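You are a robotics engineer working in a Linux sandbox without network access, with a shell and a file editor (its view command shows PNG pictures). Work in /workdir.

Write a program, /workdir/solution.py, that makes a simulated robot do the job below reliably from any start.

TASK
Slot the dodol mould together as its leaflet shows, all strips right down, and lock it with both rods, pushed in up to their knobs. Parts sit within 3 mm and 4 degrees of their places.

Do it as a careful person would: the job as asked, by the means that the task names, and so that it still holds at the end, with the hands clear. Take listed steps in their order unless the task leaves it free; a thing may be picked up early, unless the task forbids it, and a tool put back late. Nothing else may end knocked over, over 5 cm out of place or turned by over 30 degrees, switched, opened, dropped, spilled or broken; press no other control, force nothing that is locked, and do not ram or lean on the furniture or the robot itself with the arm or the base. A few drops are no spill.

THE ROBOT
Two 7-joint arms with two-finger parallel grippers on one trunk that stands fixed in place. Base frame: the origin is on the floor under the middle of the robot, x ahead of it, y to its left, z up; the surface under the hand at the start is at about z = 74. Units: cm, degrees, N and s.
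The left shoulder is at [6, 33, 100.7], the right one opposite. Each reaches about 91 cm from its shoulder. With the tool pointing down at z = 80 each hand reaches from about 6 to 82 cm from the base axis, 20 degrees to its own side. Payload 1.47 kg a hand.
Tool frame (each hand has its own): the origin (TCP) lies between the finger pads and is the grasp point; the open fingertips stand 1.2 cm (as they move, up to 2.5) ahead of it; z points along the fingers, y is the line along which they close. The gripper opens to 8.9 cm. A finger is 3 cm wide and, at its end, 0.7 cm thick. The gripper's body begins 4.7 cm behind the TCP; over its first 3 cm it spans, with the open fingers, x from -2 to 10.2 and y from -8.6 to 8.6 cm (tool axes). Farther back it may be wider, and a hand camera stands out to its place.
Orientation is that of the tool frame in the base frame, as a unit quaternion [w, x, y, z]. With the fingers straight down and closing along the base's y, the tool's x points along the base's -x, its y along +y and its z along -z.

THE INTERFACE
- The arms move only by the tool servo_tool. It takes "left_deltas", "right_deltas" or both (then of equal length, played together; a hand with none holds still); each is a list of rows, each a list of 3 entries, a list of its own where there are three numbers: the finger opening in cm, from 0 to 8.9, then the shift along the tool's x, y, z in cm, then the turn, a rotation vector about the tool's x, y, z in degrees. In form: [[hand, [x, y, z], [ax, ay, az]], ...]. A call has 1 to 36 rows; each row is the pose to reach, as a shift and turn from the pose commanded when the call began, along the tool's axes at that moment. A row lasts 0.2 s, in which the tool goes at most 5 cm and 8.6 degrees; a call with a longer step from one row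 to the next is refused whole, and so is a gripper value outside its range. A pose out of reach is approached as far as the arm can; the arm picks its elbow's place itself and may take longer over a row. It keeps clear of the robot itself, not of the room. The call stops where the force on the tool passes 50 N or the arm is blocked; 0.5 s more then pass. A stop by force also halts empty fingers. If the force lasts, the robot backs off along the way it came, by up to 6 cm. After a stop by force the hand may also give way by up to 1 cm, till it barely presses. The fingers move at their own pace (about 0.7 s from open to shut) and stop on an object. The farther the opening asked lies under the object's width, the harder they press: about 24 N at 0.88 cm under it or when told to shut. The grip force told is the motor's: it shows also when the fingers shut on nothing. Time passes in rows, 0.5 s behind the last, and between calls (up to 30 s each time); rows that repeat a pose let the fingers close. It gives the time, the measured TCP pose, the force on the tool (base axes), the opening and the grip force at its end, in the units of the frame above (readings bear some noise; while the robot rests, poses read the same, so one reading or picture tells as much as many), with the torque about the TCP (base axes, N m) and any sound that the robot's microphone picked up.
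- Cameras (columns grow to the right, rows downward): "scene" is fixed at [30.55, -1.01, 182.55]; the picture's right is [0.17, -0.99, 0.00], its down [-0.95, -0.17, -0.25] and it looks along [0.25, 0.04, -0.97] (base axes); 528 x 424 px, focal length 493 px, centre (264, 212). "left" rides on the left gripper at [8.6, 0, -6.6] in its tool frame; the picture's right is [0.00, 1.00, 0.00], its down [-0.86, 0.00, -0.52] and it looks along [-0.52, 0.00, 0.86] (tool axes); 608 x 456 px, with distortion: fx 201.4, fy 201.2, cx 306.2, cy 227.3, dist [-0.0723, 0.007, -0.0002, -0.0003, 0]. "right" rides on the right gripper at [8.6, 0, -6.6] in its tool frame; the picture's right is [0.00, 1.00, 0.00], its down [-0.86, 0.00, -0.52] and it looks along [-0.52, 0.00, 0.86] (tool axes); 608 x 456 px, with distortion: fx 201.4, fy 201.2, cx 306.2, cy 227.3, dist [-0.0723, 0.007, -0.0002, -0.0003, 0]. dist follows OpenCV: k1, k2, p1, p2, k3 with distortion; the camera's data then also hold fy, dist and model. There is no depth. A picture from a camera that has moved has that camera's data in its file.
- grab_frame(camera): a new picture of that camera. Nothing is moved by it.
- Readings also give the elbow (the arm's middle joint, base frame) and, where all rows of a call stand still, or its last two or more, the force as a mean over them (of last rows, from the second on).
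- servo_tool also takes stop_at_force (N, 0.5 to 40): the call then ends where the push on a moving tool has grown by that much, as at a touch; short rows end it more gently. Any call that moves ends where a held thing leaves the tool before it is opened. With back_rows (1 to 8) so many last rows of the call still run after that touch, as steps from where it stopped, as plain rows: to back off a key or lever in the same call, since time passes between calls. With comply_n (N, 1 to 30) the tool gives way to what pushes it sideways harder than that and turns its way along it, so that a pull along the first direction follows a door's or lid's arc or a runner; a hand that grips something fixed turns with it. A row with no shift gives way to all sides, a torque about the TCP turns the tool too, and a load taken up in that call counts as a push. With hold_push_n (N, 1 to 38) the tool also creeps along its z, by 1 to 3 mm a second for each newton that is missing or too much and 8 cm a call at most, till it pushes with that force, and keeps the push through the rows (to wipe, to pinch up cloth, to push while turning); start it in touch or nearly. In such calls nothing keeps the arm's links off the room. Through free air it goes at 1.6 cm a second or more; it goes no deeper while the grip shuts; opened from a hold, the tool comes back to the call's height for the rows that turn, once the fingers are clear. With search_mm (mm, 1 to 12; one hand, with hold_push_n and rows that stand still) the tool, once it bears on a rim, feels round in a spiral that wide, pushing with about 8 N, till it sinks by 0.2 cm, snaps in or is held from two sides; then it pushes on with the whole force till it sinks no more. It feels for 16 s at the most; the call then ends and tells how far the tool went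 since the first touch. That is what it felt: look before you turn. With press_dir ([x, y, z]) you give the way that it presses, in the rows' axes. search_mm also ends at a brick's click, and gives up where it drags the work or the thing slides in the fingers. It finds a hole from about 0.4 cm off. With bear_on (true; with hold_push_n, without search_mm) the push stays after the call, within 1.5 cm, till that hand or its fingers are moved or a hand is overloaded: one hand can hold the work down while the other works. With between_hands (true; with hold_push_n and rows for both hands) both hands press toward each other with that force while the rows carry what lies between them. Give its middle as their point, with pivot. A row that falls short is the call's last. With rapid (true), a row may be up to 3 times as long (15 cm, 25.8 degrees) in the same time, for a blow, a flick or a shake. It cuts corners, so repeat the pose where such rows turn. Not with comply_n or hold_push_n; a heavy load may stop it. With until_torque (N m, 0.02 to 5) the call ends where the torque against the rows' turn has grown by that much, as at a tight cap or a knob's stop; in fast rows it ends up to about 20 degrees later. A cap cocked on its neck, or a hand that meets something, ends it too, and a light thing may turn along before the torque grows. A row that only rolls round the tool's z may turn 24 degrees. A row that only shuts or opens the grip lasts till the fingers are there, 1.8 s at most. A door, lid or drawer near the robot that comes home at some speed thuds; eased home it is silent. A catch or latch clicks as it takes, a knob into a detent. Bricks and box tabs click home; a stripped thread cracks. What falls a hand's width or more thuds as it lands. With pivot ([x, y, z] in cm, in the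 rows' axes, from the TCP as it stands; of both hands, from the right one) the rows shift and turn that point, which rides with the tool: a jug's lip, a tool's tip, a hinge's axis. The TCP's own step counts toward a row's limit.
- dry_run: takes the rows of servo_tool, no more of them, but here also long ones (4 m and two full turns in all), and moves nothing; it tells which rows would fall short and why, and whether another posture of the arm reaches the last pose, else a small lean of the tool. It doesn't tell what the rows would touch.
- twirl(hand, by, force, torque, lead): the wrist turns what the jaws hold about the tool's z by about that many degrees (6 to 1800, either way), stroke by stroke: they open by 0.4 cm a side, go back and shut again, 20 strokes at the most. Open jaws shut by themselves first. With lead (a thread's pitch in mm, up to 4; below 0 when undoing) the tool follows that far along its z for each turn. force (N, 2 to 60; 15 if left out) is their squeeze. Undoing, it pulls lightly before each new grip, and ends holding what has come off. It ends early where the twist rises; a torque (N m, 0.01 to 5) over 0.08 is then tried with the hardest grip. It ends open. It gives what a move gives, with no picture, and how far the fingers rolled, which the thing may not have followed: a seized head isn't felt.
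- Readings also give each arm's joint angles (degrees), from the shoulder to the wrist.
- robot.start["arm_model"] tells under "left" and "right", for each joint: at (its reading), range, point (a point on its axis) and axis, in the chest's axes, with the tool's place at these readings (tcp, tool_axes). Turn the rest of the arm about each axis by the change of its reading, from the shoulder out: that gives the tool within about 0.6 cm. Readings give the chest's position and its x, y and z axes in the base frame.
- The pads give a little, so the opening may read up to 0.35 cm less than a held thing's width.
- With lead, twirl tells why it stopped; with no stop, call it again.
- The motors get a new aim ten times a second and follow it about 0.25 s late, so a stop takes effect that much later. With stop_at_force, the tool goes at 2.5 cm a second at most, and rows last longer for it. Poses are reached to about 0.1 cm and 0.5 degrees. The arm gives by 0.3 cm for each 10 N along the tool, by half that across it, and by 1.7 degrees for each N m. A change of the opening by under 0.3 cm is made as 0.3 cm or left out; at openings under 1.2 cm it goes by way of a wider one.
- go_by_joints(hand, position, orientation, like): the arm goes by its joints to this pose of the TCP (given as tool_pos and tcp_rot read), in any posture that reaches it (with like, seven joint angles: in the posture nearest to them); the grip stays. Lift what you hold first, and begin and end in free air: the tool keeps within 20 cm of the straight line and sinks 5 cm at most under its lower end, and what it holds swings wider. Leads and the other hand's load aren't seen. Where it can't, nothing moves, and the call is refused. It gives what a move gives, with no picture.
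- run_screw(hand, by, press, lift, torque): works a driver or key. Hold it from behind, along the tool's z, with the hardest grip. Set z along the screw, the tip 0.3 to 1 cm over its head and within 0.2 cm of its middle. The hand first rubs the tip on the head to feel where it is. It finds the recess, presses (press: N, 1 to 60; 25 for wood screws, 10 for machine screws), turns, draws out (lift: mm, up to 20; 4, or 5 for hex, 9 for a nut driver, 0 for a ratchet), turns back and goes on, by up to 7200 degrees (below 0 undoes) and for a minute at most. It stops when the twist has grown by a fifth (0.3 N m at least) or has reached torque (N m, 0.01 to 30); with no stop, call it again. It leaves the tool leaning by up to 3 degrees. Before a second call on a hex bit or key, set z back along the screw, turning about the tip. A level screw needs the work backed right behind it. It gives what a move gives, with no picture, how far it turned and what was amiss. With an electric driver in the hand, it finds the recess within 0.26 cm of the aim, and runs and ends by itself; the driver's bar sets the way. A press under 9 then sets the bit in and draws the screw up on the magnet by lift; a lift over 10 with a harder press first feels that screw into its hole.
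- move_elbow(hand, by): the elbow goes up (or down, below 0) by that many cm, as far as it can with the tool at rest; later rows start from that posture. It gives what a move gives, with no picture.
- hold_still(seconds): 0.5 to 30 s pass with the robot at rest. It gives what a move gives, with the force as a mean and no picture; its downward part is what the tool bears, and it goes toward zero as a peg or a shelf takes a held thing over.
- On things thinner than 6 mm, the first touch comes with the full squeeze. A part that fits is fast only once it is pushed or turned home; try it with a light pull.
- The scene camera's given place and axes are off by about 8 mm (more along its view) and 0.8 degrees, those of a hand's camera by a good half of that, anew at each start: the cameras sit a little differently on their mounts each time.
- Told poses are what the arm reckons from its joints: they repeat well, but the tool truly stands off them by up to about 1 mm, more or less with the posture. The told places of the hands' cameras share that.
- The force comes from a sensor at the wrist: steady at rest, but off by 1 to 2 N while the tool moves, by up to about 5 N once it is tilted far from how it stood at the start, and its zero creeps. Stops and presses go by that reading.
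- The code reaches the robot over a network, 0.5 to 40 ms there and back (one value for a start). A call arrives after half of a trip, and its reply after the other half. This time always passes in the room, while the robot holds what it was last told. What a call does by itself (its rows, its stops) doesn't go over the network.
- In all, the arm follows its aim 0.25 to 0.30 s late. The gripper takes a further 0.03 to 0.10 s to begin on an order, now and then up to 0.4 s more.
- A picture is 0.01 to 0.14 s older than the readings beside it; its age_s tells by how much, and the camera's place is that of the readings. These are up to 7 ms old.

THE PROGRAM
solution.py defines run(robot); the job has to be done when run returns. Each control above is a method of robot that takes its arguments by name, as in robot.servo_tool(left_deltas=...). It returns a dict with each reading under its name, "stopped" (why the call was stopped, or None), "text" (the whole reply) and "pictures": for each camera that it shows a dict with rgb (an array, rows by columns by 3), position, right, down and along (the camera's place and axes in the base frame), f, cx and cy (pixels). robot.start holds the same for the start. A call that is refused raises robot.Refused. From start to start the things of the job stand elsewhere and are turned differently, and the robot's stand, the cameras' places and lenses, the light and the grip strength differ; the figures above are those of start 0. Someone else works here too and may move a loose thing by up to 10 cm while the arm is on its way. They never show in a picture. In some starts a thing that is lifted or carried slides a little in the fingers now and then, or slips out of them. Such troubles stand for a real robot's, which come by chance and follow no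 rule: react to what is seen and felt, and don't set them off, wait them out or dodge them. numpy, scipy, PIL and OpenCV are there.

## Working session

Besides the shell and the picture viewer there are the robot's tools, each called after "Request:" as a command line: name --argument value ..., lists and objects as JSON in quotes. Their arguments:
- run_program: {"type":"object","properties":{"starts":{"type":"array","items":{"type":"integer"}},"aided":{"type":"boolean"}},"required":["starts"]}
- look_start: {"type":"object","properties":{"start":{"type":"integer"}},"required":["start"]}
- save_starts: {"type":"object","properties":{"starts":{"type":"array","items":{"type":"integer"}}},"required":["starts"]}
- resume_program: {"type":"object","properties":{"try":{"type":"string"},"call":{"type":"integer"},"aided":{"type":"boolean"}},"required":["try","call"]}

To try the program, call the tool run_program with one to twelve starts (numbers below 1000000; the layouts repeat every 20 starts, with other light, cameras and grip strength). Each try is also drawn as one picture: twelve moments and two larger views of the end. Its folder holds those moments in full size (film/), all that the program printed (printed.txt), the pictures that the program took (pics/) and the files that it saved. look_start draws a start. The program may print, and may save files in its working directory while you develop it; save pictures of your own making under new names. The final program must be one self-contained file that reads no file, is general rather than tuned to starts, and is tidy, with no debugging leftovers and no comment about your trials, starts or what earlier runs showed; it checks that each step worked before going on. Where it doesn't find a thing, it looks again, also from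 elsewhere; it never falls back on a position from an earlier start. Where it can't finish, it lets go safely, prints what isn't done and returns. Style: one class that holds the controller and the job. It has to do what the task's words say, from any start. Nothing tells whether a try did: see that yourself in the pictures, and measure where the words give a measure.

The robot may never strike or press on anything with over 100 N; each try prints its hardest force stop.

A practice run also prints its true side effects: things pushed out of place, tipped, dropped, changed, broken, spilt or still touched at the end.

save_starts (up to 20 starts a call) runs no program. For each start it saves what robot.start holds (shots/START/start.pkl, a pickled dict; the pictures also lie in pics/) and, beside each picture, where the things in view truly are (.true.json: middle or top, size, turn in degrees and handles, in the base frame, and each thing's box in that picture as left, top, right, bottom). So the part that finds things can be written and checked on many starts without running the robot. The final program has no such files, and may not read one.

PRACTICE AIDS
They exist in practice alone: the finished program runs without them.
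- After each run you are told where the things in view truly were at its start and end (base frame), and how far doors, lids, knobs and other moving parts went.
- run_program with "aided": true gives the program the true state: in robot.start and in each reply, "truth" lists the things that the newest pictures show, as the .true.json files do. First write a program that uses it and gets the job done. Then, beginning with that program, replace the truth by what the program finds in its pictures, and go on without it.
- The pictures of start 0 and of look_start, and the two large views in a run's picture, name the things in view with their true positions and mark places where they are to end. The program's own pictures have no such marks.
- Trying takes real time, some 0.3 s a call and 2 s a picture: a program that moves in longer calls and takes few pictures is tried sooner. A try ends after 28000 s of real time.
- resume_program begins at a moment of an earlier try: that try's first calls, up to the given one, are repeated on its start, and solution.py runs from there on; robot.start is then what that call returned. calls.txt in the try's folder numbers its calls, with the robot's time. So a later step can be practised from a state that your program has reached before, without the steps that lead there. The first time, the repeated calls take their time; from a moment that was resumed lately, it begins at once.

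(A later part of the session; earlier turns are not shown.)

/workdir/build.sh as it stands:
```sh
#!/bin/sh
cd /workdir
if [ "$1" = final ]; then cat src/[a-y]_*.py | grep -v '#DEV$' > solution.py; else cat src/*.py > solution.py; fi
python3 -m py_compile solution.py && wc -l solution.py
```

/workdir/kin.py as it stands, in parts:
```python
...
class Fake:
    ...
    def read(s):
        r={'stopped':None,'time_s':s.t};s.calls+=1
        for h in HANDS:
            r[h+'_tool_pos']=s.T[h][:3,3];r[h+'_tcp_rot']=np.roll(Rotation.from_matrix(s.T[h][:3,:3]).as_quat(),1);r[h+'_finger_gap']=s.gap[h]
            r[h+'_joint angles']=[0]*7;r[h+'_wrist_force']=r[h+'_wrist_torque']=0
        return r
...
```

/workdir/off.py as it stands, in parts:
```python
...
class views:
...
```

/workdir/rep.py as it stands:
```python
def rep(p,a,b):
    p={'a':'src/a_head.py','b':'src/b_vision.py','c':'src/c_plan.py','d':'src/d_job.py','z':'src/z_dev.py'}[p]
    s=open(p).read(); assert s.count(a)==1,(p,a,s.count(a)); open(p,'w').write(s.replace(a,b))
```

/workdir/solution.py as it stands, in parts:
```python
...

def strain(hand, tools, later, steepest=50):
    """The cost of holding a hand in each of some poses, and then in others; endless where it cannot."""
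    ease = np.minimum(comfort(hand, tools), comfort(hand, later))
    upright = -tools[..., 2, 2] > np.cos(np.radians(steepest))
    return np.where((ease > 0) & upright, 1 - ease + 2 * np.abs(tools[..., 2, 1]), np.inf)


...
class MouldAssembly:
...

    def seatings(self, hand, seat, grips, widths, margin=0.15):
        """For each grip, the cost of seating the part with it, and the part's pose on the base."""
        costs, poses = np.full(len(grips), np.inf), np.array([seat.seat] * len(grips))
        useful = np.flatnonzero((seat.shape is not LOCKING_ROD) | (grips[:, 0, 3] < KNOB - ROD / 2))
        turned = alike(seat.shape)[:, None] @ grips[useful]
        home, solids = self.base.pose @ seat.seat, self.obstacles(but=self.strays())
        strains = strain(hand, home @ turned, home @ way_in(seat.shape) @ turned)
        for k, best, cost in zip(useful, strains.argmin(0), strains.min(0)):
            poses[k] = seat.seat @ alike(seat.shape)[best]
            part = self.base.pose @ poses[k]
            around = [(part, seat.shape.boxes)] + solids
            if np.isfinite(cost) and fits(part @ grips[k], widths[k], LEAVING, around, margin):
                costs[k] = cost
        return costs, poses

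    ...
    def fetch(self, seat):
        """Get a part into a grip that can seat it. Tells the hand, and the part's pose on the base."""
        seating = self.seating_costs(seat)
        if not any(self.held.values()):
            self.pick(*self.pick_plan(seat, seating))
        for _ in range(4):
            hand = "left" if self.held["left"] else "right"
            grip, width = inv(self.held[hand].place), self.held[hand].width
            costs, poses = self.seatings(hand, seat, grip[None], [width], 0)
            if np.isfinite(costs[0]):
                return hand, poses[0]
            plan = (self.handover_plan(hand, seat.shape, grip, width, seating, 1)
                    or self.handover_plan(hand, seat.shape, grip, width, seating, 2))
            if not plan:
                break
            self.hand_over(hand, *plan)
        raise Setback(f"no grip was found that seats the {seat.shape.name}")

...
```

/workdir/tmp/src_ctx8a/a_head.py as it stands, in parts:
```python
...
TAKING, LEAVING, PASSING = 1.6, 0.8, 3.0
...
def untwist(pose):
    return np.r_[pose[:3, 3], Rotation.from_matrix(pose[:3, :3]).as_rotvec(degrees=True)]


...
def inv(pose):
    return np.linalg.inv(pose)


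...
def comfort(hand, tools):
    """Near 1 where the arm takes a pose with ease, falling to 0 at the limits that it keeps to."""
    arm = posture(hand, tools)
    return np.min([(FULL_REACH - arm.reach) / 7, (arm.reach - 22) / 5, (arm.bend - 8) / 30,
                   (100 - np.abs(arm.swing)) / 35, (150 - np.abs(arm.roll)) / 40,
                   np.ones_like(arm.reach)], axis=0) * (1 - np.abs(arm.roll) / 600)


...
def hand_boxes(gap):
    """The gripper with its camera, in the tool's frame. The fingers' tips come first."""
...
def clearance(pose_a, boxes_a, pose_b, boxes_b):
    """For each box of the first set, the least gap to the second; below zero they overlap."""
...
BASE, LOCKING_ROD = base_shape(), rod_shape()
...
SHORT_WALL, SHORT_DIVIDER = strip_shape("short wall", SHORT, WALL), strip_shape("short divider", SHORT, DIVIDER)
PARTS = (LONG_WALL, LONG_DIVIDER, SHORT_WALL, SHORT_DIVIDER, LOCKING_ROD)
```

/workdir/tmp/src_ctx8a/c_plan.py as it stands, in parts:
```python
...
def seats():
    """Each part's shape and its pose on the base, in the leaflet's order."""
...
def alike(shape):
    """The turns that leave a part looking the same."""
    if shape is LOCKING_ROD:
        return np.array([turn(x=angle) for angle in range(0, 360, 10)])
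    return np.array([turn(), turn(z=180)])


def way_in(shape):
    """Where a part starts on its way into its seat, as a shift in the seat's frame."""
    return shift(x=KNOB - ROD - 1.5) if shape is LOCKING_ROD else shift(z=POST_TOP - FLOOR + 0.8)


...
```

Request:
run_program --starts '[127,130,131,132,133,134,135,136,137,138,139]'

```text
start 127: the program ran to its end; ended at 745 s after 402 calls; force stops 0; side effects: none; picture: runs/042_start127/film.png
truly, at the start (base frame, cm): mould base middle [52.3, 7.7, 77.5], turned -86.0 degrees; long divider middle [51.9, 48.1, 76.9], turned 4.0 degrees; long mould wall middle [52.2, 43.6, 76.9], turned 4.0 degrees; long mould wall middle [52.5, 39.2, 76.9], turned 4.0 degrees; long divider middle [52.8, 35.2, 76.9], turned 4.0 degrees; short divider middle [51.8, -13.7, 76.9], turned -1.0 degrees; short mould wall middle [51.7, -18.3, 76.9], turned -1.0 degrees; short divider middle [51.6, -22.9, 76.9], turned -1.0 degrees; short mould wall middle [51.6, -27.5, 76.9], turned -1.0 degrees; short divider middle [51.5, -32.1, 76.9], turned -1.0 degrees; locking rod middle [53.2, 30.9, 75.6], turned -176.0 degrees; locking rod middle [53.5, 27.2, 75.6], turned -176.0 degrees; mould rod board middle [52.6, 37.7, 75.1], turned -86.0 degrees; mould leaflet middle [83.5, 8.9, 87.3], turned -90.0 degrees; mould strip board middle [51.6, -22.9, 75.1], turned -91.0 degrees
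truly, at the end (base frame, cm): mould base middle [52.3, 7.7, 77.5], turned -85.0 degrees; long divider middle [54.5, 7.9, 77.5], turned -85.0 degrees; long mould wall middle [59.3, 8.3, 77.5], turned -85.0 degrees; long mould wall middle [45.3, 7.2, 77.5], turned -85.0 degrees; long divider middle [50.1, 7.6, 77.5], turned -85.0 degrees; short divider middle [51.9, 12.2, 77.5], turned 4.0 degrees; short mould wall middle [51.6, 16.9, 77.5], turned 5.0 degrees; short divider middle [52.3, 7.7, 77.5], turned 4.0 degrees; short mould wall middle [53.0, -1.5, 77.5], turned 5.0 degrees; short divider middle [52.7, 3.3, 77.5], turned 4.0 degrees; locking rod middle [59.4, 7.1, 79.6], turned -85.0 degrees; locking rod middle [45.5, 6.0, 79.6], turned -86.0 degrees; mould rod board middle [52.6, 37.6, 75.1], turned -86.0 degrees; stirrer pan middle [73.0, -51.5, 77.6], turned -90.0 degrees; mould strip board middle [51.6, -23.1, 75.1], turned -91.0 degrees; blue syrup pan middle [74.0, 68.0, 77.7], turned 0.0 degrees
The mould is slotted together and locked.

start 130: the program ran to its end; ended at 874 s after 450 calls; force stops 0; side effects: none; picture: runs/042_start130/film.png
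truly, at the start (base frame, cm): mould base middle [67.2, 3.2, 77.5], turned -86.0 degrees; long divider middle [63.3, 44.2, 76.9], turned 3.0 degrees; long mould wall middle [57.7, 47.7, 74.5], turned 3.0 degrees; long mould wall middle [63.7, 35.2, 76.9], turned 3.0 degrees; long divider middle [63.9, 31.2, 76.9], turned 3.0 degrees; short divider middle [62.0, -17.7, 76.9], turned -3.0 degrees; short mould wall middle [61.8, -22.3, 76.9], turned -3.0 degrees; short divider middle [61.6, -26.9, 76.9], turned -3.0 degrees; short mould wall middle [61.4, -31.5, 76.9], turned -3.0 degrees; short divider middle [61.1, -36.1, 76.9], turned -3.0 degrees; locking rod middle [64.1, 26.9, 75.6], turned -177.0 degrees; locking rod middle [64.3, 23.2, 75.6], turned -177.0 degrees; mould strip board middle [61.6, -26.9, 75.1], turned -93.0 degrees; mould rod board middle [63.8, 33.7, 75.1], turned -87.0 degrees
truly, at the end (base frame, cm): mould base middle [67.2, 3.3, 77.5], turned -87.0 degrees; long divider middle [65.0, 3.2, 77.5], turned -87.0 degrees; long mould wall middle [60.2, 2.9, 77.5], turned -87.0 degrees; long mould wall middle [74.2, 3.7, 77.5], turned 93.0 degrees; long divider middle [69.4, 3.4, 77.5], turned -87.0 degrees; short divider middle [67.2, 3.3, 77.5], turned 3.0 degrees; short mould wall middle [67.8, -5.9, 77.5], turned 3.0 degrees; short divider middle [67.5, -1.2, 77.5], turned 3.0 degrees; short mould wall middle [66.7, 12.5, 77.5], turned -177.0 degrees; short divider middle [67.0, 7.8, 77.5], turned -177.0 degrees; locking rod middle [74.3, 2.6, 79.6], turned -87.0 degrees; locking rod middle [60.4, 1.7, 79.6], turned -87.0 degrees; mould rod board middle [63.8, 33.9, 75.1], turned -87.0 degrees; mould strip board middle [61.6, -26.8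, 75.1], turned -93.0 degrees; stirrer pan middle [83.0, -56.5, 77.6], turned -90.0 degrees; blue syrup pan middle [84.0, 63.0, 77.7], turned 0.0 degrees
Setback: a long wall had to be drawn into the open
The mould is slotted together and locked.

start 131: the program ran to its end; ended at 831 s after 438 calls; force stops 0; side effects: none; picture: runs/042_start131/film.png
truly, at the start (base frame, cm): mould base middle [49.2, 8.8, 77.5], turned -86.0 degrees; long divider middle [44.2, 48.7, 76.9], turned 0.0 degrees; long mould wall middle [46.4, 52.1, 75.7], turned 3.0 degrees; long mould wall middle [44.3, 39.7, 76.9], turned 0.0 degrees; long divider middle [44.3, 35.7, 76.9], turned 0.0 degrees; short divider middle [44.9, -13.5, 76.9], turned 11.0 degrees; short mould wall middle [45.8, -18.0, 76.9], turned 11.0 degrees; short divider middle [46.7, -22.5, 76.9], turned 11.0 degrees; short mould wall middle [33.9, -25.6, 74.5], turned -78.0 degrees; short divider middle [48.5, -31.5, 76.9], turned 11.0 degrees; locking rod middle [44.4, 31.4, 75.6], turned -180.0 degrees; locking rod middle [44.4, 27.7, 75.6], turned -180.0 degrees; mould strip board middle [46.7, -22.5, 75.1], turned -79.0 degrees; mould rod board middle [44.3, 38.2, 75.1], turned -89.0 degrees; mould leaflet middle [82.2, 7.8, 87.3], turned -74.0 degrees
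truly, at the end (base frame, cm): mould base middle [49.3, 8.8, 77.5], turned -86.0 degrees; long divider middle [47.0, 8.7, 77.5], turned -86.0 degrees; long mould wall middle [56.3, 9.3, 77.5], turned -86.0 degrees; long mould wall middle [42.3, 8.4, 77.5], turned -86.0 degrees; long divider middle [51.5, 9.0, 77.5], turned -86.0 degrees; short divider middle [49.0, 13.3, 77.5], turned 4.0 degrees; short mould wall middle [48.7, 18.1, 77.5], turned 4.0 degrees; short divider middle [49.3, 8.9, 77.5], turned 4.0 degrees; short mould wall middle [49.9, -0.4, 77.5], turned 4.0 degrees; short divider middle [49.6, 4.4, 77.5], turned 4.0 degrees; locking rod middle [42.4, 7.2, 79.6], turned -86.0 degrees; locking rod middle [56.4, 8.1, 79.6], turned -86.0 degrees; stirrer pan middle [68.0, -51.5, 77.6], turned -90.0 degrees; mould rod board middle [44.3, 38.2, 75.1], turned -90.0 degrees; blue syrup pan middle [69.0, 68.0, 77.7], turned 0.0 degrees; mould strip board middle [46.7, -22.5, 75.1], turned -79.0 degrees
truly, parts that move: green gift box right outer wall turns from 90 (shut) to 0 (open) degrees: -0 at the start, -0 to -0 on the way, -0 at the end; green gift box left outer wall turns from 90 (shut) to 0 (open) degrees: -0 at the start, -0 to -0 on the way, -0 at the end
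Setback: a short wall had to be drawn into the open
The mould is slotted together and locked.

start 132: the program ran to its end; ended at 740 s after 400 calls; force stops 0; side effects: none; picture: runs/042_start132/film.png
truly, at the start (base frame, cm): mould base middle [56.2, 12.9, 77.5], turned -82.0 degrees; long divider middle [50.3, 53.4, 76.9], turned 0.0 degrees; long mould wall middle [50.3, 48.9, 76.9], turned 0.0 degrees; long mould wall middle [50.3, 44.4, 76.9], turned 0.0 degrees; long divider middle [50.3, 40.4, 76.9], turned 0.0 degrees; short divider middle [54.4, -8.3, 76.9], turned -1.0 degrees; short mould wall middle [54.3, -12.9, 76.9], turned -1.0 degrees; short divider middle [54.2, -17.5, 76.9], turned -1.0 degrees; short mould wall middle [54.1, -22.1, 76.9], turned -1.0 degrees; short divider middle [54.0, -26.7, 76.9], turned -1.0 degrees; locking rod middle [50.4, 36.1, 75.6], turned 180.0 degrees; locking rod middle [50.4, 32.4, 75.6], turned 180.0 degrees; mould strip board middle [54.2, -17.5, 75.1], turned -91.0 degrees; mould rod board middle [50.3, 42.9, 75.1], turned -90.0 degrees
truly, at the end (base frame, cm): mould base middle [56.1, 13.1, 77.5], turned -82.0 degrees; long divider middle [58.3, 13.4, 77.5], turned -83.0 degrees; long mould wall middle [63.0, 14.0, 77.5], turned -82.0 degrees; long mould wall middle [49.1, 12.2, 77.5], turned -82.0 degrees; long divider middle [53.9, 12.8, 77.5], turned -83.0 degrees; short divider middle [55.5, 17.5, 77.5], turned 8.0 degrees; short mould wall middle [54.9, 22.2, 77.5], turned 8.0 degrees; short divider middle [56.1, 13.1, 77.5], turned 8.0 degrees; short mould wall middle [57.3, 3.9, 77.5], turned 7.0 degrees; short divider middle [56.7, 8.7, 77.5], turned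 8.0 degrees; locking rod middle [49.4, 11.0, 79.6], turned -82.0 degrees; locking rod middle [63.2, 12.8, 79.6], turned -83.0 degrees; mould rod board middle [50.3, 42.9, 75.1], turned -90.0 degrees; stirrer pan middle [73.0, -46.5, 77.6], turned -90.0 degrees; mould strip board middle [54.2, -17.5, 75.1], turned -91.0 degrees; gear arm middle [61.5, -75.9, 78.6], turned -90.0 degrees
truly, parts that move: green gift box right inner wall turns from 90 (shut) to 0 (open) degrees: 0 at the start, 0 to 0 on the way, 0 at the end
The mould is slotted together and locked.

start 133: the program ran to its end; ended at 951 s after 476 calls; force stops 0; side effects: none; picture: runs/042_start133/film.png
truly, at the start (base frame, cm): mould base middle [70.4, -2.0, 77.5], turned -84.0 degrees; long divider middle [64.5, 39.2, 76.9], turned -2.0 degrees; long mould wall middle [64.4, 34.7, 76.9], turned -2.0 degrees; long mould wall middle [64.3, 30.2, 76.9], turned -2.0 degrees; long divider middle [64.2, 26.2, 76.9], turned -2.0 degrees; short divider middle [68.6, -24.0, 76.9], turned -2.0 degrees; short mould wall middle [55.3, -30.5, 74.9], turned -87.0 degrees; short divider middle [68.3, -33.2, 76.9], turned -2.0 degrees; short mould wall middle [68.2, -37.8, 76.9], turned -2.0 degrees; short divider middle [68.1, -42.4, 76.9], turned -2.0 degrees; locking rod middle [64.1, 21.9, 75.6], turned 178.0 degrees; locking rod middle [64.0, 18.2, 75.6], turned 178.0 degrees; mould strip board middle [68.3, -33.2, 75.1], turned -92.0 degrees
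truly, at the end (base frame, cm): mould base middle [70.4, -2.0, 77.5], turned -84.0 degrees; long divider middle [68.2, -2.2, 77.5], turned 96.0 degrees; long mould wall middle [77.4, -1.2, 77.5], turned -84.0 degrees; long mould wall middle [63.4, -2.7, 77.5], turned -84.0 degrees; long divider middle [72.6, -1.7, 77.5], turned 96.0 degrees; short divider middle [69.9, 2.5, 77.5], turned 6.0 degrees; short mould wall middle [71.4, -11.2, 77.5], turned -174.0 degrees; short divider middle [70.9, -6.4, 77.5], turned 6.0 degrees; short mould wall middle [69.4, 7.2, 77.5], turned 6.0 degrees; short divider middle [70.4, -2.0, 77.5], turned 6.0 degrees; locking rod middle [77.5, -2.4, 79.6], turned -84.0 degrees; locking rod middle [63.6, -3.9, 79.6], turned -84.0 degrees; mould strip board middle [68.3, -33.2, 75.1], turned -92.0 degrees; mould rod board middle [64.3, 28.9, 75.1], turned -91.0 degrees; blue syrup pan middle [89.0, 58.0, 77.7], turned 0.0 degrees; stirrer pan middle [88.0, -61.5, 77.6], turned -90.0 degrees
Setback: a short wall had to be drawn into the open
Setback: a short wall had to be drawn into the open
The mould is slotted together and locked.

start 134: the program ran to its end; ended at 697 s after 390 calls; force stops 0; side effects: none; picture: runs/042_start134/film.png
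truly, at the start (base frame, cm): mould base middle [64.6, 7.2, 77.5], turned -86.0 degrees; long divider middle [63.6, 49.3, 76.9], turned 0.0 degrees; long mould wall middle [63.5, 44.8, 76.9], turned 0.0 degrees; long mould wall middle [63.5, 40.3, 76.9], turned 0.0 degrees; long divider middle [63.5, 36.3, 76.9], turned 0.0 degrees; short divider middle [63.7, -13.5, 76.9], turned 2.0 degrees; short mould wall middle [63.8, -18.1, 76.9], turned 2.0 degrees; short divider middle [63.9, -22.7, 76.9], turned 2.0 degrees; short mould wall middle [64.1, -27.3, 76.9], turned 2.0 degrees; short divider middle [64.2, -31.9, 76.9], turned 2.0 degrees; locking rod middle [63.5, 32.0, 75.6], turned 180.0 degrees; locking rod middle [63.5, 28.3, 75.6], turned 180.0 degrees; mould strip board middle [63.9, -22.7, 75.1], turned -88.0 degrees; mould rod board middle [63.5, 38.8, 75.1], turned -90.0 degrees
truly, at the end (base frame, cm): mould base middle [64.6, 7.2, 77.5], turned -86.0 degrees; long divider middle [62.4, 7.1, 77.5], turned -86.0 degrees; long mould wall middle [57.6, 6.7, 77.5], turned -86.0 degrees; long mould wall middle [71.6, 7.7, 77.5], turned -86.0 degrees; long divider middle [66.9, 7.4, 77.5], turned -86.0 degrees; short divider middle [64.4, 11.7, 77.5], turned 4.0 degrees; short mould wall middle [65.2, -2.0, 77.5], turned 4.0 degrees; short divider middle [64.9, 2.7, 77.5], turned 4.0 degrees; short mould wall middle [64.0, 16.4, 77.5], turned -176.0 degrees; short divider middle [64.6, 7.2, 77.5], turned 4.0 degrees; locking rod middle [71.7, 6.5, 79.6], turned -86.0 degrees; locking rod middle [57.7, 5.6, 79.6], turned -86.0 degrees; mould rod board middle [63.5, 38.7, 75.1], turned -90.0 degrees; mould strip board middle [64.0, -22.8, 75.1],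 turned -88.0 degrees; stirrer pan middle [83.0, -51.5, 77.6], turned -90.0 degrees; blue syrup pan middle [84.0, 68.0, 77.7], turned 0.0 degrees
The mould is slotted together and locked.

start 135: the program ran to its end; ended at 820 s after 452 calls; force stops 0; side effects: none; picture: runs/042_start135/film.png
truly, at the start (base frame, cm): mould base middle [56.9, -1.8, 77.5], turned -97.0 degrees; long divider middle [52.0, 38.0, 76.9], turned 0.0 degrees; long mould wall middle [52.9, 41.2, 75.7], turned -2.0 degrees; long mould wall middle [52.0, 29.0, 76.9], turned 0.0 degrees; long divider middle [52.0, 25.0, 76.9], turned 0.0 degrees; short divider middle [51.8, -22.2, 76.9], turned -3.0 degrees; short mould wall middle [51.6, -26.8, 76.9], turned -3.0 degrees; short divider middle [51.4, -31.4, 76.9], turned -3.0 degrees; short mould wall middle [51.1, -36.0, 76.9], turned -3.0 degrees; short divider middle [50.9, -40.6, 76.9], turned -3.0 degrees; locking rod middle [52.0, 20.7, 75.6], turned -180.0 degrees; locking rod middle [52.0, 17.0, 75.6], turned -180.0 degrees; mould rod board middle [52.0, 27.5, 75.1], turned -90.0 degrees; mould strip board middle [51.4, -31.4, 75.1], turned -93.0 degrees
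truly, at the end (base frame, cm): mould base middle [56.9, -1.8, 77.5], turned -97.0 degrees; long divider middle [54.7, -1.5, 77.5], turned -97.0 degrees; long mould wall middle [63.9, -2.5, 77.5], turned 83.0 degrees; long mould wall middle [50.0, -1.0, 77.5], turned -97.0 degrees; long divider middle [59.2, -2.0, 77.5], turned -97.0 degrees; short divider middle [56.4, -6.2, 77.5], turned -6.0 degrees; short mould wall middle [55.9, -10.9, 77.5], turned -6.0 degrees; short divider middle [57.0, -1.8, 77.5], turned -6.0 degrees; short mould wall middle [58.0, 7.4, 77.5], turned -7.0 degrees; short divider middle [57.5, 2.7, 77.5], turned -6.0 degrees; locking rod middle [63.8, -3.7, 79.6], turned -97.0 degrees; locking rod middle [49.9, -2.1, 79.6], turned -97.0 degrees; mould strip board middle [51.3, -31.1, 75.1], turned -93.0 degrees; mould rod board middle [52.0, 27.7, 75.1], turned -90.0 degrees; blue syrup pan middle [74.0, 58.0, 77.7], turned 0.0 degrees; stirrer pan middle [73.0, -61.5, 77.6], turned -90.0 degrees
truly, parts that move: green gift box right inner wall turns from 90 (shut) to 0 (open) degrees: 0 at the start, 0 to 0 on the way, 0 at the end
Setback: a short divider slipped out of the fingers
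Setback: a rod slipped out of the fingers
The mould is slotted together and locked.

start 136: the program ran to its end; ended at 972 s after 486 calls; force stops 0; side effects: none; picture: runs/042_start136/film.png
truly, at the start (base frame, cm): mould base middle [59.1, 3.3, 77.5], turned -87.0 degrees; long divider middle [56.1, 43.2, 76.9], turned 1.0 degrees; long mould wall middle [56.2, 38.7, 76.9], turned 1.0 degrees; long mould wall middle [56.3, 34.2, 76.9], turned 1.0 degrees; long divider middle [56.4, 30.2, 76.9], turned 1.0 degrees; short divider middle [59.1, -18.5, 76.9], turned 5.0 degrees; short mould wall middle [59.5, -23.1, 76.9], turned 5.0 degrees; short divider middle [59.9, -27.7, 76.9], turned 5.0 degrees; short mould wall middle [60.3, -32.3, 76.9], turned 5.0 degrees; short divider middle [60.6, -36.8, 76.9], turned 5.0 degrees; locking rod middle [56.5, 25.9, 75.6], turned -179.0 degrees; locking rod middle [56.6, 22.2, 75.6], turned -179.0 degrees; mould strip board middle [59.9, -27.7, 75.1], turned -85.0 degrees; stirrer pan middle [78.0, -56.5, 77.6], turned -90.0 degrees; mould rod board middle [56.3, 32.7, 75.1], turned -89.0 degrees
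truly, at the end (base frame, cm): mould base middle [59.1, 3.3, 77.5], turned -87.0 degrees; long divider middle [61.4, 3.5, 77.5], turned -86.0 degrees; long mould wall middle [52.2, 3.0, 77.5], turned -86.0 degrees; long mould wall middle [66.1, 3.8, 77.5], turned -86.0 degrees; long divider middle [56.9, 3.2, 77.5], turned -86.0 degrees; short divider middle [59.1, 3.4, 77.5], turned 4.0 degrees; short mould wall middle [59.7, -5.8, 77.5], turned 4.0 degrees; short divider middle [58.9, 7.9, 77.5], turned 4.0 degrees; short mould wall middle [58.6, 12.6, 77.5], turned 4.0 degrees; short divider middle [59.4, -1.1, 77.5], turned 3.0 degrees; locking rod middle [66.2, 2.6, 79.6], turned -87.0 degrees; locking rod middle [52.2, 1.8, 79.6], turned -87.0 degrees; mould rod board middle [56.3, 32.6, 75.1], turned -89.0 degrees; mould strip board middle [59.9, -27.7, 75.1], turned -85.0 degrees; stirrer pan middle [78.0, -56.5, 77.6], turned -90.0 degrees; blue syrup pan middle [79.0, 63.0, 77.7], turned 0.0 degrees
Setback: a long divider slipped out of the fingers
Setback: a short wall slipped out of the fingers
Setback: a short wall slipped out of the fingers
The mould is slotted together and locked.

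start 137: the program ran to its end; ended at 1040 s after 566 calls; force stops 0; side effects: none; picture: runs/042_start137/film.png
truly, at the start (base frame, cm): mould base middle [68.7, 8.1, 77.5], turned -85.0 degrees; long divider middle [69.0, 47.9, 76.9], turned 0.0 degrees; long mould wall middle [69.0, 43.4, 76.9], turned 0.0 degrees; long mould wall middle [69.0, 38.9, 76.9], turned 0.0 degrees; long divider middle [69.0, 34.9, 76.9], turned 0.0 degrees; short divider middle [67.6, -13.2, 76.9], turned 1.0 degrees; short mould wall middle [67.7, -17.8, 76.9], turned 1.0 degrees; short divider middle [67.7, -22.4, 76.9], turned 1.0 degrees; short mould wall middle [67.8, -27.0, 76.9], turned 1.0 degrees; short divider middle [67.8, -31.6, 76.9], turned 1.0 degrees; locking rod middle [69.1, 30.6, 75.6], turned -180.0 degrees; locking rod middle [69.1, 26.9, 75.6], turned -180.0 degrees; mould rod board middle [69.0, 37.4, 75.1], turned -90.0 degrees
truly, at the end (base frame, cm): mould base middle [68.6, 8.2, 77.5], turned -85.0 degrees; long divider middle [66.4, 8.0, 77.5], turned -85.0 degrees; long mould wall middle [75.6, 8.8, 77.5], turned -85.0 degrees; long mould wall middle [61.6, 7.6, 77.5], turned -85.0 degrees; long divider middle [70.8, 8.4, 77.5], turned -85.0 degrees; short divider middle [68.6, 8.2, 77.5], turned 5.0 degrees; short mould wall middle [67.8, 17.4, 77.5], turned 5.0 degrees; short divider middle [68.2, 12.7, 77.5], turned 5.0 degrees; short mould wall middle [69.4, -1.0, 77.5], turned 5.0 degrees; short divider middle [69.0, 3.7, 77.5], turned 5.0 degrees; locking rod middle [75.8, 7.6, 79.6], turned -85.0 degrees; locking rod middle [61.8, 6.4, 79.6], turned -85.0 degrees; mould rod board middle [69.1, 37.3, 75.1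], turned -90.0 degrees; mould strip board middle [67.7, -22.4, 75.1], turned -89.0 degrees; stirrer pan middle [88.0, -51.5, 77.6], turned -90.0 degrees
Setback: a long divider slipped out of the fingers
Setback: no grip was found that seats the short wall
Setback: no grip was found that seats the short wall
Setback: a short divider slipped out of the fingers
The mould is slotted together and locked.

start 138: the program ran to its end; ended at 759 s after 406 calls; force stops 0; side effects: none; picture: runs/042_start138/film.png
truly, at the start (base frame, cm): mould base middle [58.8, 7.7, 77.5], turned -88.0 degrees; long divider middle [57.0, 48.0, 76.9], turned 0.0 degrees; long mould wall middle [51.5, 51.0, 75.7], turned -180.0 degrees; long mould wall middle [57.0, 39.0, 76.9], turned 0.0 degrees; long divider middle [57.0, 35.0, 76.9], turned 0.0 degrees; short divider middle [55.2, -12.2, 76.9], turned 3.0 degrees; short mould wall middle [62.4, -16.4, 76.8], turned 2.0 degrees; short divider middle [55.6, -21.3, 76.9], turned 3.0 degrees; short mould wall middle [54.0, -38.0, 75.7], turned -170.0 degrees; short divider middle [56.1, -30.5, 76.9], turned 3.0 degrees; locking rod middle [57.0, 30.7, 75.6], turned -180.0 degrees; locking rod middle [57.0, 27.0, 75.6], turned -180.0 degrees; mould strip board middle [55.6, -21.4, 75.1], turned -87.0 degrees; mould rod board middle [57.0, 37.5, 75.1], turned -90.0 degrees
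truly, at the end (base frame, cm): mould base middle [58.8, 7.7, 77.5], turned -88.0 degrees; long divider middle [56.5, 7.7, 77.5], turned -88.0 degrees; long mould wall middle [51.8, 7.5, 77.5], turned 92.0 degrees; long mould wall middle [65.8, 8.0, 77.5], turned -88.0 degrees; long divider middle [61.0, 7.8, 77.5], turned -88.0 degrees; short divider middle [58.6, 12.2, 77.5], turned 2.0 degrees; short mould wall middle [59.1, -1.5, 77.5], turned 2.0 degrees; short divider middle [59.0, 3.3, 77.5], turned 2.0 degrees; short mould wall middle [58.5, 17.0, 77.5], turned 2.0 degrees; short divider middle [58.8, 7.8, 77.5], turned 2.0 degrees; locking rod middle [65.8, 6.8, 79.6], turned -88.0 degrees; locking rod middle [51.8, 6.3, 79.6], turned -88.0 degrees; mould rod board middle [57.0, 37.5, 75.1], turned -90.0 degrees; stirrer pan middle [78.0, -51.5, 77.6], turned -90.0 degrees; mould strip board middle [55.6, -21.1, 75.1], turned -87.0 degrees; blue syrup pan middle [79.0, 68.0, 77.7], turned 0.0 degrees
The mould is slotted together and locked.

start 139: the program ran to its end; ended at 788 s after 421 calls; force stops 0; side effects: none; picture: runs/042_start139/film.png
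truly, at the start (base frame, cm): mould base middle [59.8, 12.8, 77.5], turned -87.0 degrees; long divider middle [57.0, 53.0, 76.9], turned 0.0 degrees; long mould wall middle [60.5, 56.1, 75.7], turned -2.0 degrees; long mould wall middle [57.0, 44.0, 76.9], turned 0.0 degrees; long divider middle [57.0, 40.0, 76.9], turned 0.0 degrees; short divider middle [55.8, -7.2, 76.9], turned 0.0 degrees; short mould wall middle [51.4, -32.3, 75.7], turned -173.0 degrees; short divider middle [55.8, -16.4, 76.9], turned 0.0 degrees; short mould wall middle [55.7, -21.0, 76.9], turned 0.0 degrees; short divider middle [55.7, -25.6, 76.9], turned 0.0 degrees; locking rod middle [57.0, 35.7, 75.6], turned -180.0 degrees; locking rod middle [57.0, 32.0, 75.6], turned -180.0 degrees; mould strip board middle [55.8, -16.4, 75.1], turned -90.0 degrees; mould rod board middle [57.0, 42.5, 75.1], turned -90.0 degrees
truly, at the end (base frame, cm): mould base middle [59.8, 12.9, 77.5], turned -87.0 degrees; long divider middle [57.5, 12.8, 77.5], turned -87.0 degrees; long mould wall middle [52.8, 12.5, 77.5], turned -87.0 degrees; long mould wall middle [66.7, 13.3, 77.5], turned -87.0 degrees; long divider middle [62.0, 13.0, 77.5], turned -87.0 degrees; short divider middle [59.5, 17.4, 77.5], turned 3.0 degrees; short mould wall middle [60.3, 3.7, 77.5], turned -177.0 degrees; short divider middle [59.8, 12.9, 77.5], turned -177.0 degrees; short mould wall middle [59.2, 22.1, 77.5], turned -177.0 degrees; short divider middle [60.1, 8.4, 77.5], turned 3.0 degrees; locking rod middle [52.9, 11.3, 79.6], turned -87.0 degrees; locking rod middle [66.9, 12.1, 79.6], turned -87.0 degrees; mould rod board middle [57.0, 42.5, 75.1], turned -90.0 degrees; stirrer pan middle [78.0, -46.5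, 77.6], turned -90.0 degrees; mould strip board middle [55.8, -16.4, 75.1], turned -91.0 degrees; gear arm middle [66.5, -75.9, 78.6], turned -90.0 degrees
The mould is slotted together and locked.
```

```bash
cd /workdir; ls runs/042_start137 | head -20; grep -n -B22 -A14 -m1 'SETBACK no grip' runs/042_start137/log.txt | grep -v ' view \| pic ' | cut -c1-170; grep -E 'SETB|LAY|PICK|HANDOVER' runs/042_start137/log.txt | cut -c1-150 | sed -n 6,24p
```

```text
calls.txt
film
film.png
log.txt
pics
printed.txt
solution.py
views.pkl
221-404.6    relocate short wall 102 0.77 0.99 [ 0.02  0.01 -0.    0.85  0.    0.06]
222-404.6    grip miss [-0.06  0.01  0.01  0.72 -0.06  0.17] False [62.    1.47 94.19]
223-407.1    shut 1.01 [-0.6, 0.4, 1.5] [0.01, -0.05, 0.06]
224-409.9    handed 1.01 [-0.2, -0.4, 0.2] [0.02, -0.03, -0.01]
225-409.9 HANDOVER right [62.    4.05 92.   44.74  5.89 14.22] [ 4.64  1.3  -0.   90.    0.    0.  ]
228-413.1    sight 96 0.68 0.96 [ 0.   -0.04 -0.01  0.08 -0.03 -0.64]
230-418.8    relocate short wall 148 0.70 0.97 [-0.    0.01  0.02  0.54 -0.06  0.15]
231-418.8    grip miss [ 0.05  0.05 -0.13  0.46  0.28  0.25] False [66.33  6.   92.79]
232-421.3    shut 3.39 [0.6, 0.0, 1.0] [0.1, 0.13, -0.01]
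233-424.0    handed 3.39 [0.5, 0.0, 0.6] [0.08, 0.07, -0.03]
234-424.0 HANDOVER left [62.    4.05 92.   44.74  5.89 14.22] [ -0.73   0.     3.28 176.07  -0.    37.42]
237-427.2    sight 85 0.75 0.99 [-0.02 -0.04  0.02  1.07  0.43  0.18]
239-432.9    relocate short wall 103 0.76 0.99 [-0.02 -0.   -0.    0.68 -0.   -0.09]
240-432.9    grip miss [-0.12 -0.02 -0.06  0.99 -0.16  0.29] False [62.02  1.53 94.2 ]
241-435.3    shut 1.01 [-0.8, 0.0, 0.5] [-0.05, -0.11, 0.12]
242-438.1    handed 1.01 [-0.1, -0.4, 0.4] [-0.02, -0.02, -0.01]
243:438.1 SETBACK no grip was found that seats the short wall
246-454.0 HANDOVER right [62.    4.05 92.   44.74  5.89 14.22] [ 4.64  1.3  -0.   90.    0.    0.  ]
249-467.5    sight 98 0.68 0.97 [ 0.   -0.03 -0.19  0.31  0.11 -0.37]
251-473.2    relocate short wall 153 0.70 0.98 [ 0.01  0.02  0.02  0.57 -0.09  0.08]
252-473.2    grip miss [ 0.11  0.08 -0.07  0.64  0.16  0.  ] False [66.22  6.12 92.61]
253-475.7    shut 3.39 [0.5, 0.5, 0.8] [0.1, 0.12, -0.15]
254-478.4    handed 3.39 [0.2, 0.6, 0.5] [0.0, 0.04, -0.02]
255-478.4 HANDOVER left [62.    4.05 92.   44.74  5.89 14.22] [ -0.73   0.     3.28 176.07  -0.    37.42]
282.9 PICK long divider [69.07 47.95 77.02] left [ -2.32   0.     2.3  180.     0.     0.  ] 1.6
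351.7 PICK short wall [ 67.59 -17.75  77.08] right [ -0.73   0.     3.28 176.07  -0.    37.42] 1.6
371.6 HANDOVER right [62.    4.05 92.   44.74  5.89 14.22] [ 4.64  1.3  -0.   90.    0.    0.  ]
395.7 HANDOVER left [62.    4.05 92.   44.74  5.89 14.22] [ -0.73   0.     3.28 176.07  -0.    37.42]
409.9 HANDOVER right [62.    4.05 92.   44.74  5.89 14.22] [ 4.64  1.3  -0.   90.    0.    0.  ]
424.0 HANDOVER left [62.    4.05 92.   44.74  5.89 14.22] [ -0.73   0.     3.28 176.07  -0.    37.42]
438.1 SETBACK no grip was found that seats the short wall
454.0 HANDOVER right [62.    4.05 92.   44.74  5.89 14.22] [ 4.64  1.3  -0.   90.    0.    0.  ]
478.4 HANDOVER left [62.    4.05 92.   44.74  5.89 14.22] [ -0.73   0.     3.28 176.07  -0.    37.42]
492.7 HANDOVER right [62.    4.05 92.   44.74  5.89 14.22] [ 4.64  1.3  -0.   90.    0.    0.  ]
506.9 HANDOVER left [62.    4.05 92.   44.74  5.89 14.22] [ -0.73   0.     3.28 176.07  -0.    37.42]
520.9 SETBACK no grip was found that seats the short wall
579.5 PICK short wall [ 67.68 -26.94  77.07] right [  0.    0.    2.8 180.    0.    0. ] 1.6
610.3 PICK short divider [ 67.55 -13.15  77.09] right [ -4.92   0.     2.25 179.01  -0.    18.82] 1.6
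622.7 SETBACK a short divider slipped out of the fingers
667.5 PICK short divider [ 67.65 -22.34  77.11] right [ -4.92   0.     2.25 179.01  -0.    18.82] 1.6
712.0 PICK short divider [ 67.41 -13.23  77.1 ] right [ -0.28   0.     2.25 179.01  -0.    18.82] 1.6
740.2 PICK short divider [ 67.7  -31.54  77.11] right [ -0.28   0.     2.25 179.01  -0.    18.82] 1.6
771.4 PICK rod [69.11 30.6  75.77] left [  3.5   0.    1.7 180.    0.    0. ] 1.6
```

```bash
cd /workdir; cat > t44.py <<'E'
from off import *
V=views('042_start137')
for i,v in enumerate(V.L):
    if 352<v['time']<560 and 'right' in v['held'] and v['hand']=='right':
        tool=v['hands'][0][0]; place=inv(tool)@v['held']['right'][1]; grip=inv(place)
        base=v['things'][0][1]; seat=seats()[4]; home=base@seat.seat
        out=[]
        for A in alike(SHORT_WALL):
            t=home@A@grip; u=home@way_in(SHORT_WALL)@A@grip
            sol=[(p,{s.name:s for s in (BASE,)+PARTS}[n].boxes) for n,p in v['things']]
            boxes=np.vstack([hand_boxes(1+LEAVING),hand_boxes(1.7)[:2]])
            out.append('ease %.3f %.3f clear %.2f'%(comfort('right',t),comfort('right',u),min(clearance(t,boxes,*s).min() for s in sol)))
        print(i,'%.0f'%v['time'],untwist(grip).round(2),out)
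E
python3 t44.py | cut -c1-200 | head -24
```

```text
60 385 [ -0.65  -0.     3.31 176.13  -0.    37.1 ] ['ease 0.026 -0.012 clear 0.27', 'ease -1.883 -1.950 clear 0.27']
66 413 [ -0.65  -0.     3.32 176.1   -0.    37.28] ['ease 0.031 -0.007 clear 0.28', 'ease -1.888 -1.955 clear 0.28']
74 468 [ -0.6    0.     3.32 176.08  -0.    37.38] ['ease 0.038 -0.001 clear 0.22', 'ease -1.878 -1.945 clear 0.22']
80 496 [ -0.64  -0.     3.33 176.12  -0.    37.17] ['ease 0.036 -0.002 clear 0.26', 'ease -1.876 -1.943 clear 0.26']
88 552 [ -0.64   0.     3.27 176.    -0.    37.72] ['ease 0.050 0.013 clear 0.25', 'ease -1.890 -1.956 clear 0.25']
90 555 [  -0.67   -0.01    3.27 -175.09   -0.27  -37.95] ['ease 0.085 0.051 clear 0.26', 'ease -1.926 -1.993 clear 0.25']
92 556 [  -0.68   -0.02    3.26 -174.82   -0.48  -38.12] ['ease 0.100 0.066 clear 0.26', 'ease -1.939 -2.005 clear 0.24']
```

```bash
cd /workdir; python3 - <<'E'
from rep import rep
rep('c', '''def strain(hand, tools, later, steepest=50):''', '''def strain(hand, tools, later, steepest=50, least_ease=0):''')
rep('c', '''np.where((ease > 0) & upright''', '''np.where((ease > least_ease) & upright''')
rep('d', '''    def seatings(self, hand, seat, grips, widths, margin=0.15):
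        """For each grip, the cost of seating the part with it, and the part's pose on the base."""
''', '''    def seatings(self, hand, seat, grips, widths, planned=True):
        """For each grip, the cost of seating the part with it, and the part's pose on the base.

        A grip that is only planned needs some room and reach to spare, as it will come out a little off.
        """
        margin, least_ease = (0.15, 0) if planned else (0, -0.045)
''')
rep('d', '''home @ way_in(seat.shape) @ turned)''', '''home @ way_in(seat.shape) @ turned, least_ease=least_ease)''')
rep('d', '''grip[None], [width], 0)''', '''grip[None], [width], planned=False)''')
E
./build.sh final; awk 'length>120{print FILENAME": "FNR}' solution.py; python3 -m pyflakes solution.py 2>&1 | head; grep -n 'log(\|report(\|DEBUG\|keep(\|#DEV\|truth\|open(' solution.py; python3 - <<'E'
import ast,re
src=open('/workdir/solution.py').read(); t=ast.parse(src)
names=set()
for n in ast.walk(t):
    if isinstance(n,(ast.FunctionDef,ast.ClassDef)): names.add(n.name)
    if isinstance(n,ast.Name) and isinstance(n.ctx,ast.Store): names.add(n.id)
    if isinstance(n,ast.arg): names.add(n.arg)
    if isinstance(n,ast.Attribute) and isinstance(n.ctx,ast.Store): names.add(n.attr)
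print('used once:',[n for n in names if len(re.findall(r'\b'+n+r'\b',src))<2])
for f in ast.walk(t):
    if isinstance(f,ast.FunctionDef):
        st={n.id for n in ast.walk(f) if isinstance(n,ast.Name) and isinstance(n.ctx,ast.Store)}|{a.arg for a in f.args.args}
        ld={n.id for n in ast.walk(f) if isinstance(n,ast.Name) and isinstance(n.ctx,ast.Load)}
        if st-ld-{'_'}: print(f.name,st-ld-{'_'})
print([n.name for n in t.body if isinstance(n,ast.ClassDef)])
E
nproc; time timeout 560 python3 kin.py 8 13 17 11 7 0 2>&1 | cut -c1-230
```

```text
1840 solution.py
python3.13: No module named pyflakes
397:    levels, told = np.log(image + 20), camera_pose(picture)
445:    red, green, blue = np.moveaxis(np.log(rgb + 4), -1, 0)
544:        field = np.exp(grey_dilation(np.log(strength + 0.02), structure=bell)).ravel()
used once: ['__init__']
['MouldAssembly']
2
8 [68. -2.] 4 cpu14 t572 calls239 n12 gap4.8 L(-5,24) L(0,0) L(-0,12) L(0,0) R(-5,0) R(0,0) R(-0,12) R(-0,12) R(-0,12) L(4,0)>R(-14,12)[0,12] L(0,0)>R(-15,36)[0,36]
     [] []
13 [70. -2.] 6 cpu15 t669 calls272 n12 gap4.4 L(-10,24) L(0,0) L(-3,12) L(0,15) R(-5,0) DRAG[-2.1 -0.1] 0s R(0,0)>L(-5,15)[60,33] R(-0,12) R(-0,12) R(-0,12) L(4,0)>R(-14,12)[0,12] L(4,0)>R(-14,12)[0,12]
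     ['s5 Setback: a short wall had to be drawn into the open'] ['s4 R65', 's5 R65']
17 [69.  8.] 5 cpu13 t557 calls235 n12 gap3.6 L(-3,12) L(0,0) L(0,0) L(0,0) R(-5,24) R(-5,0) L(-5,12) R(-0,12) R(-0,12) L(4,0)>R(-14,12)[0,12] L(2,0)>R(-15,24)[0,24]
     [] []
11 [49.  9.] 4 cpu22 t658 calls275 n12 gap3.9 L(0,0) L(0,15) L(0,0) L(0,15) L(0,0) DRAG[-1.5 -0.3] 0s L(0,0)>R(5,15)[30,61] L(0,0) R(0,0) R(0,0) L(4,0)>R(-14,12)[0,12] L(4,0)>R(-14,12)[0,12]
     ['s5 Setback: a short wall had to be drawn into the open'] []
7 [52.  8.] 4 cpu18 t560 calls242 n12 gap4.6 L(0,0) L(0,0) L(0,0) L(0,0) R(0,0) R(0,0) R(0,0) R(0,0) R(0,0) L(4,0)>R(-14,12)[0,12] L(0,0)>R(-15,36)[0,36]
     [] []
0 [55.  8.] -6 cpu20 t660 calls275 n12 gap4.5 L(0,0) DRAG[-0.  1.] 0s L(2,0)>R(-5,0)[30,60] L(0,0) L(0,0) L(0,0) R(0,0) L(0,0) R(0,0) R(0,0) L(4,0)>R(-14,12)[0,12] L(4,0)>R(-14,12)[0,12]
     ['s1 Setback: a long wall had to be drawn into the open'] []
real	0m57.391s
user	1m40.802s
sys	0m0.933s
```

```bash
cd /workdir; cp solution.py tmp/final_ctx8a.py; cp -r src tmp/src_ctx8b; md5sum solution.py
```

```text
be587544bbd82acc13d711c3ac517fdd  solution.py
```

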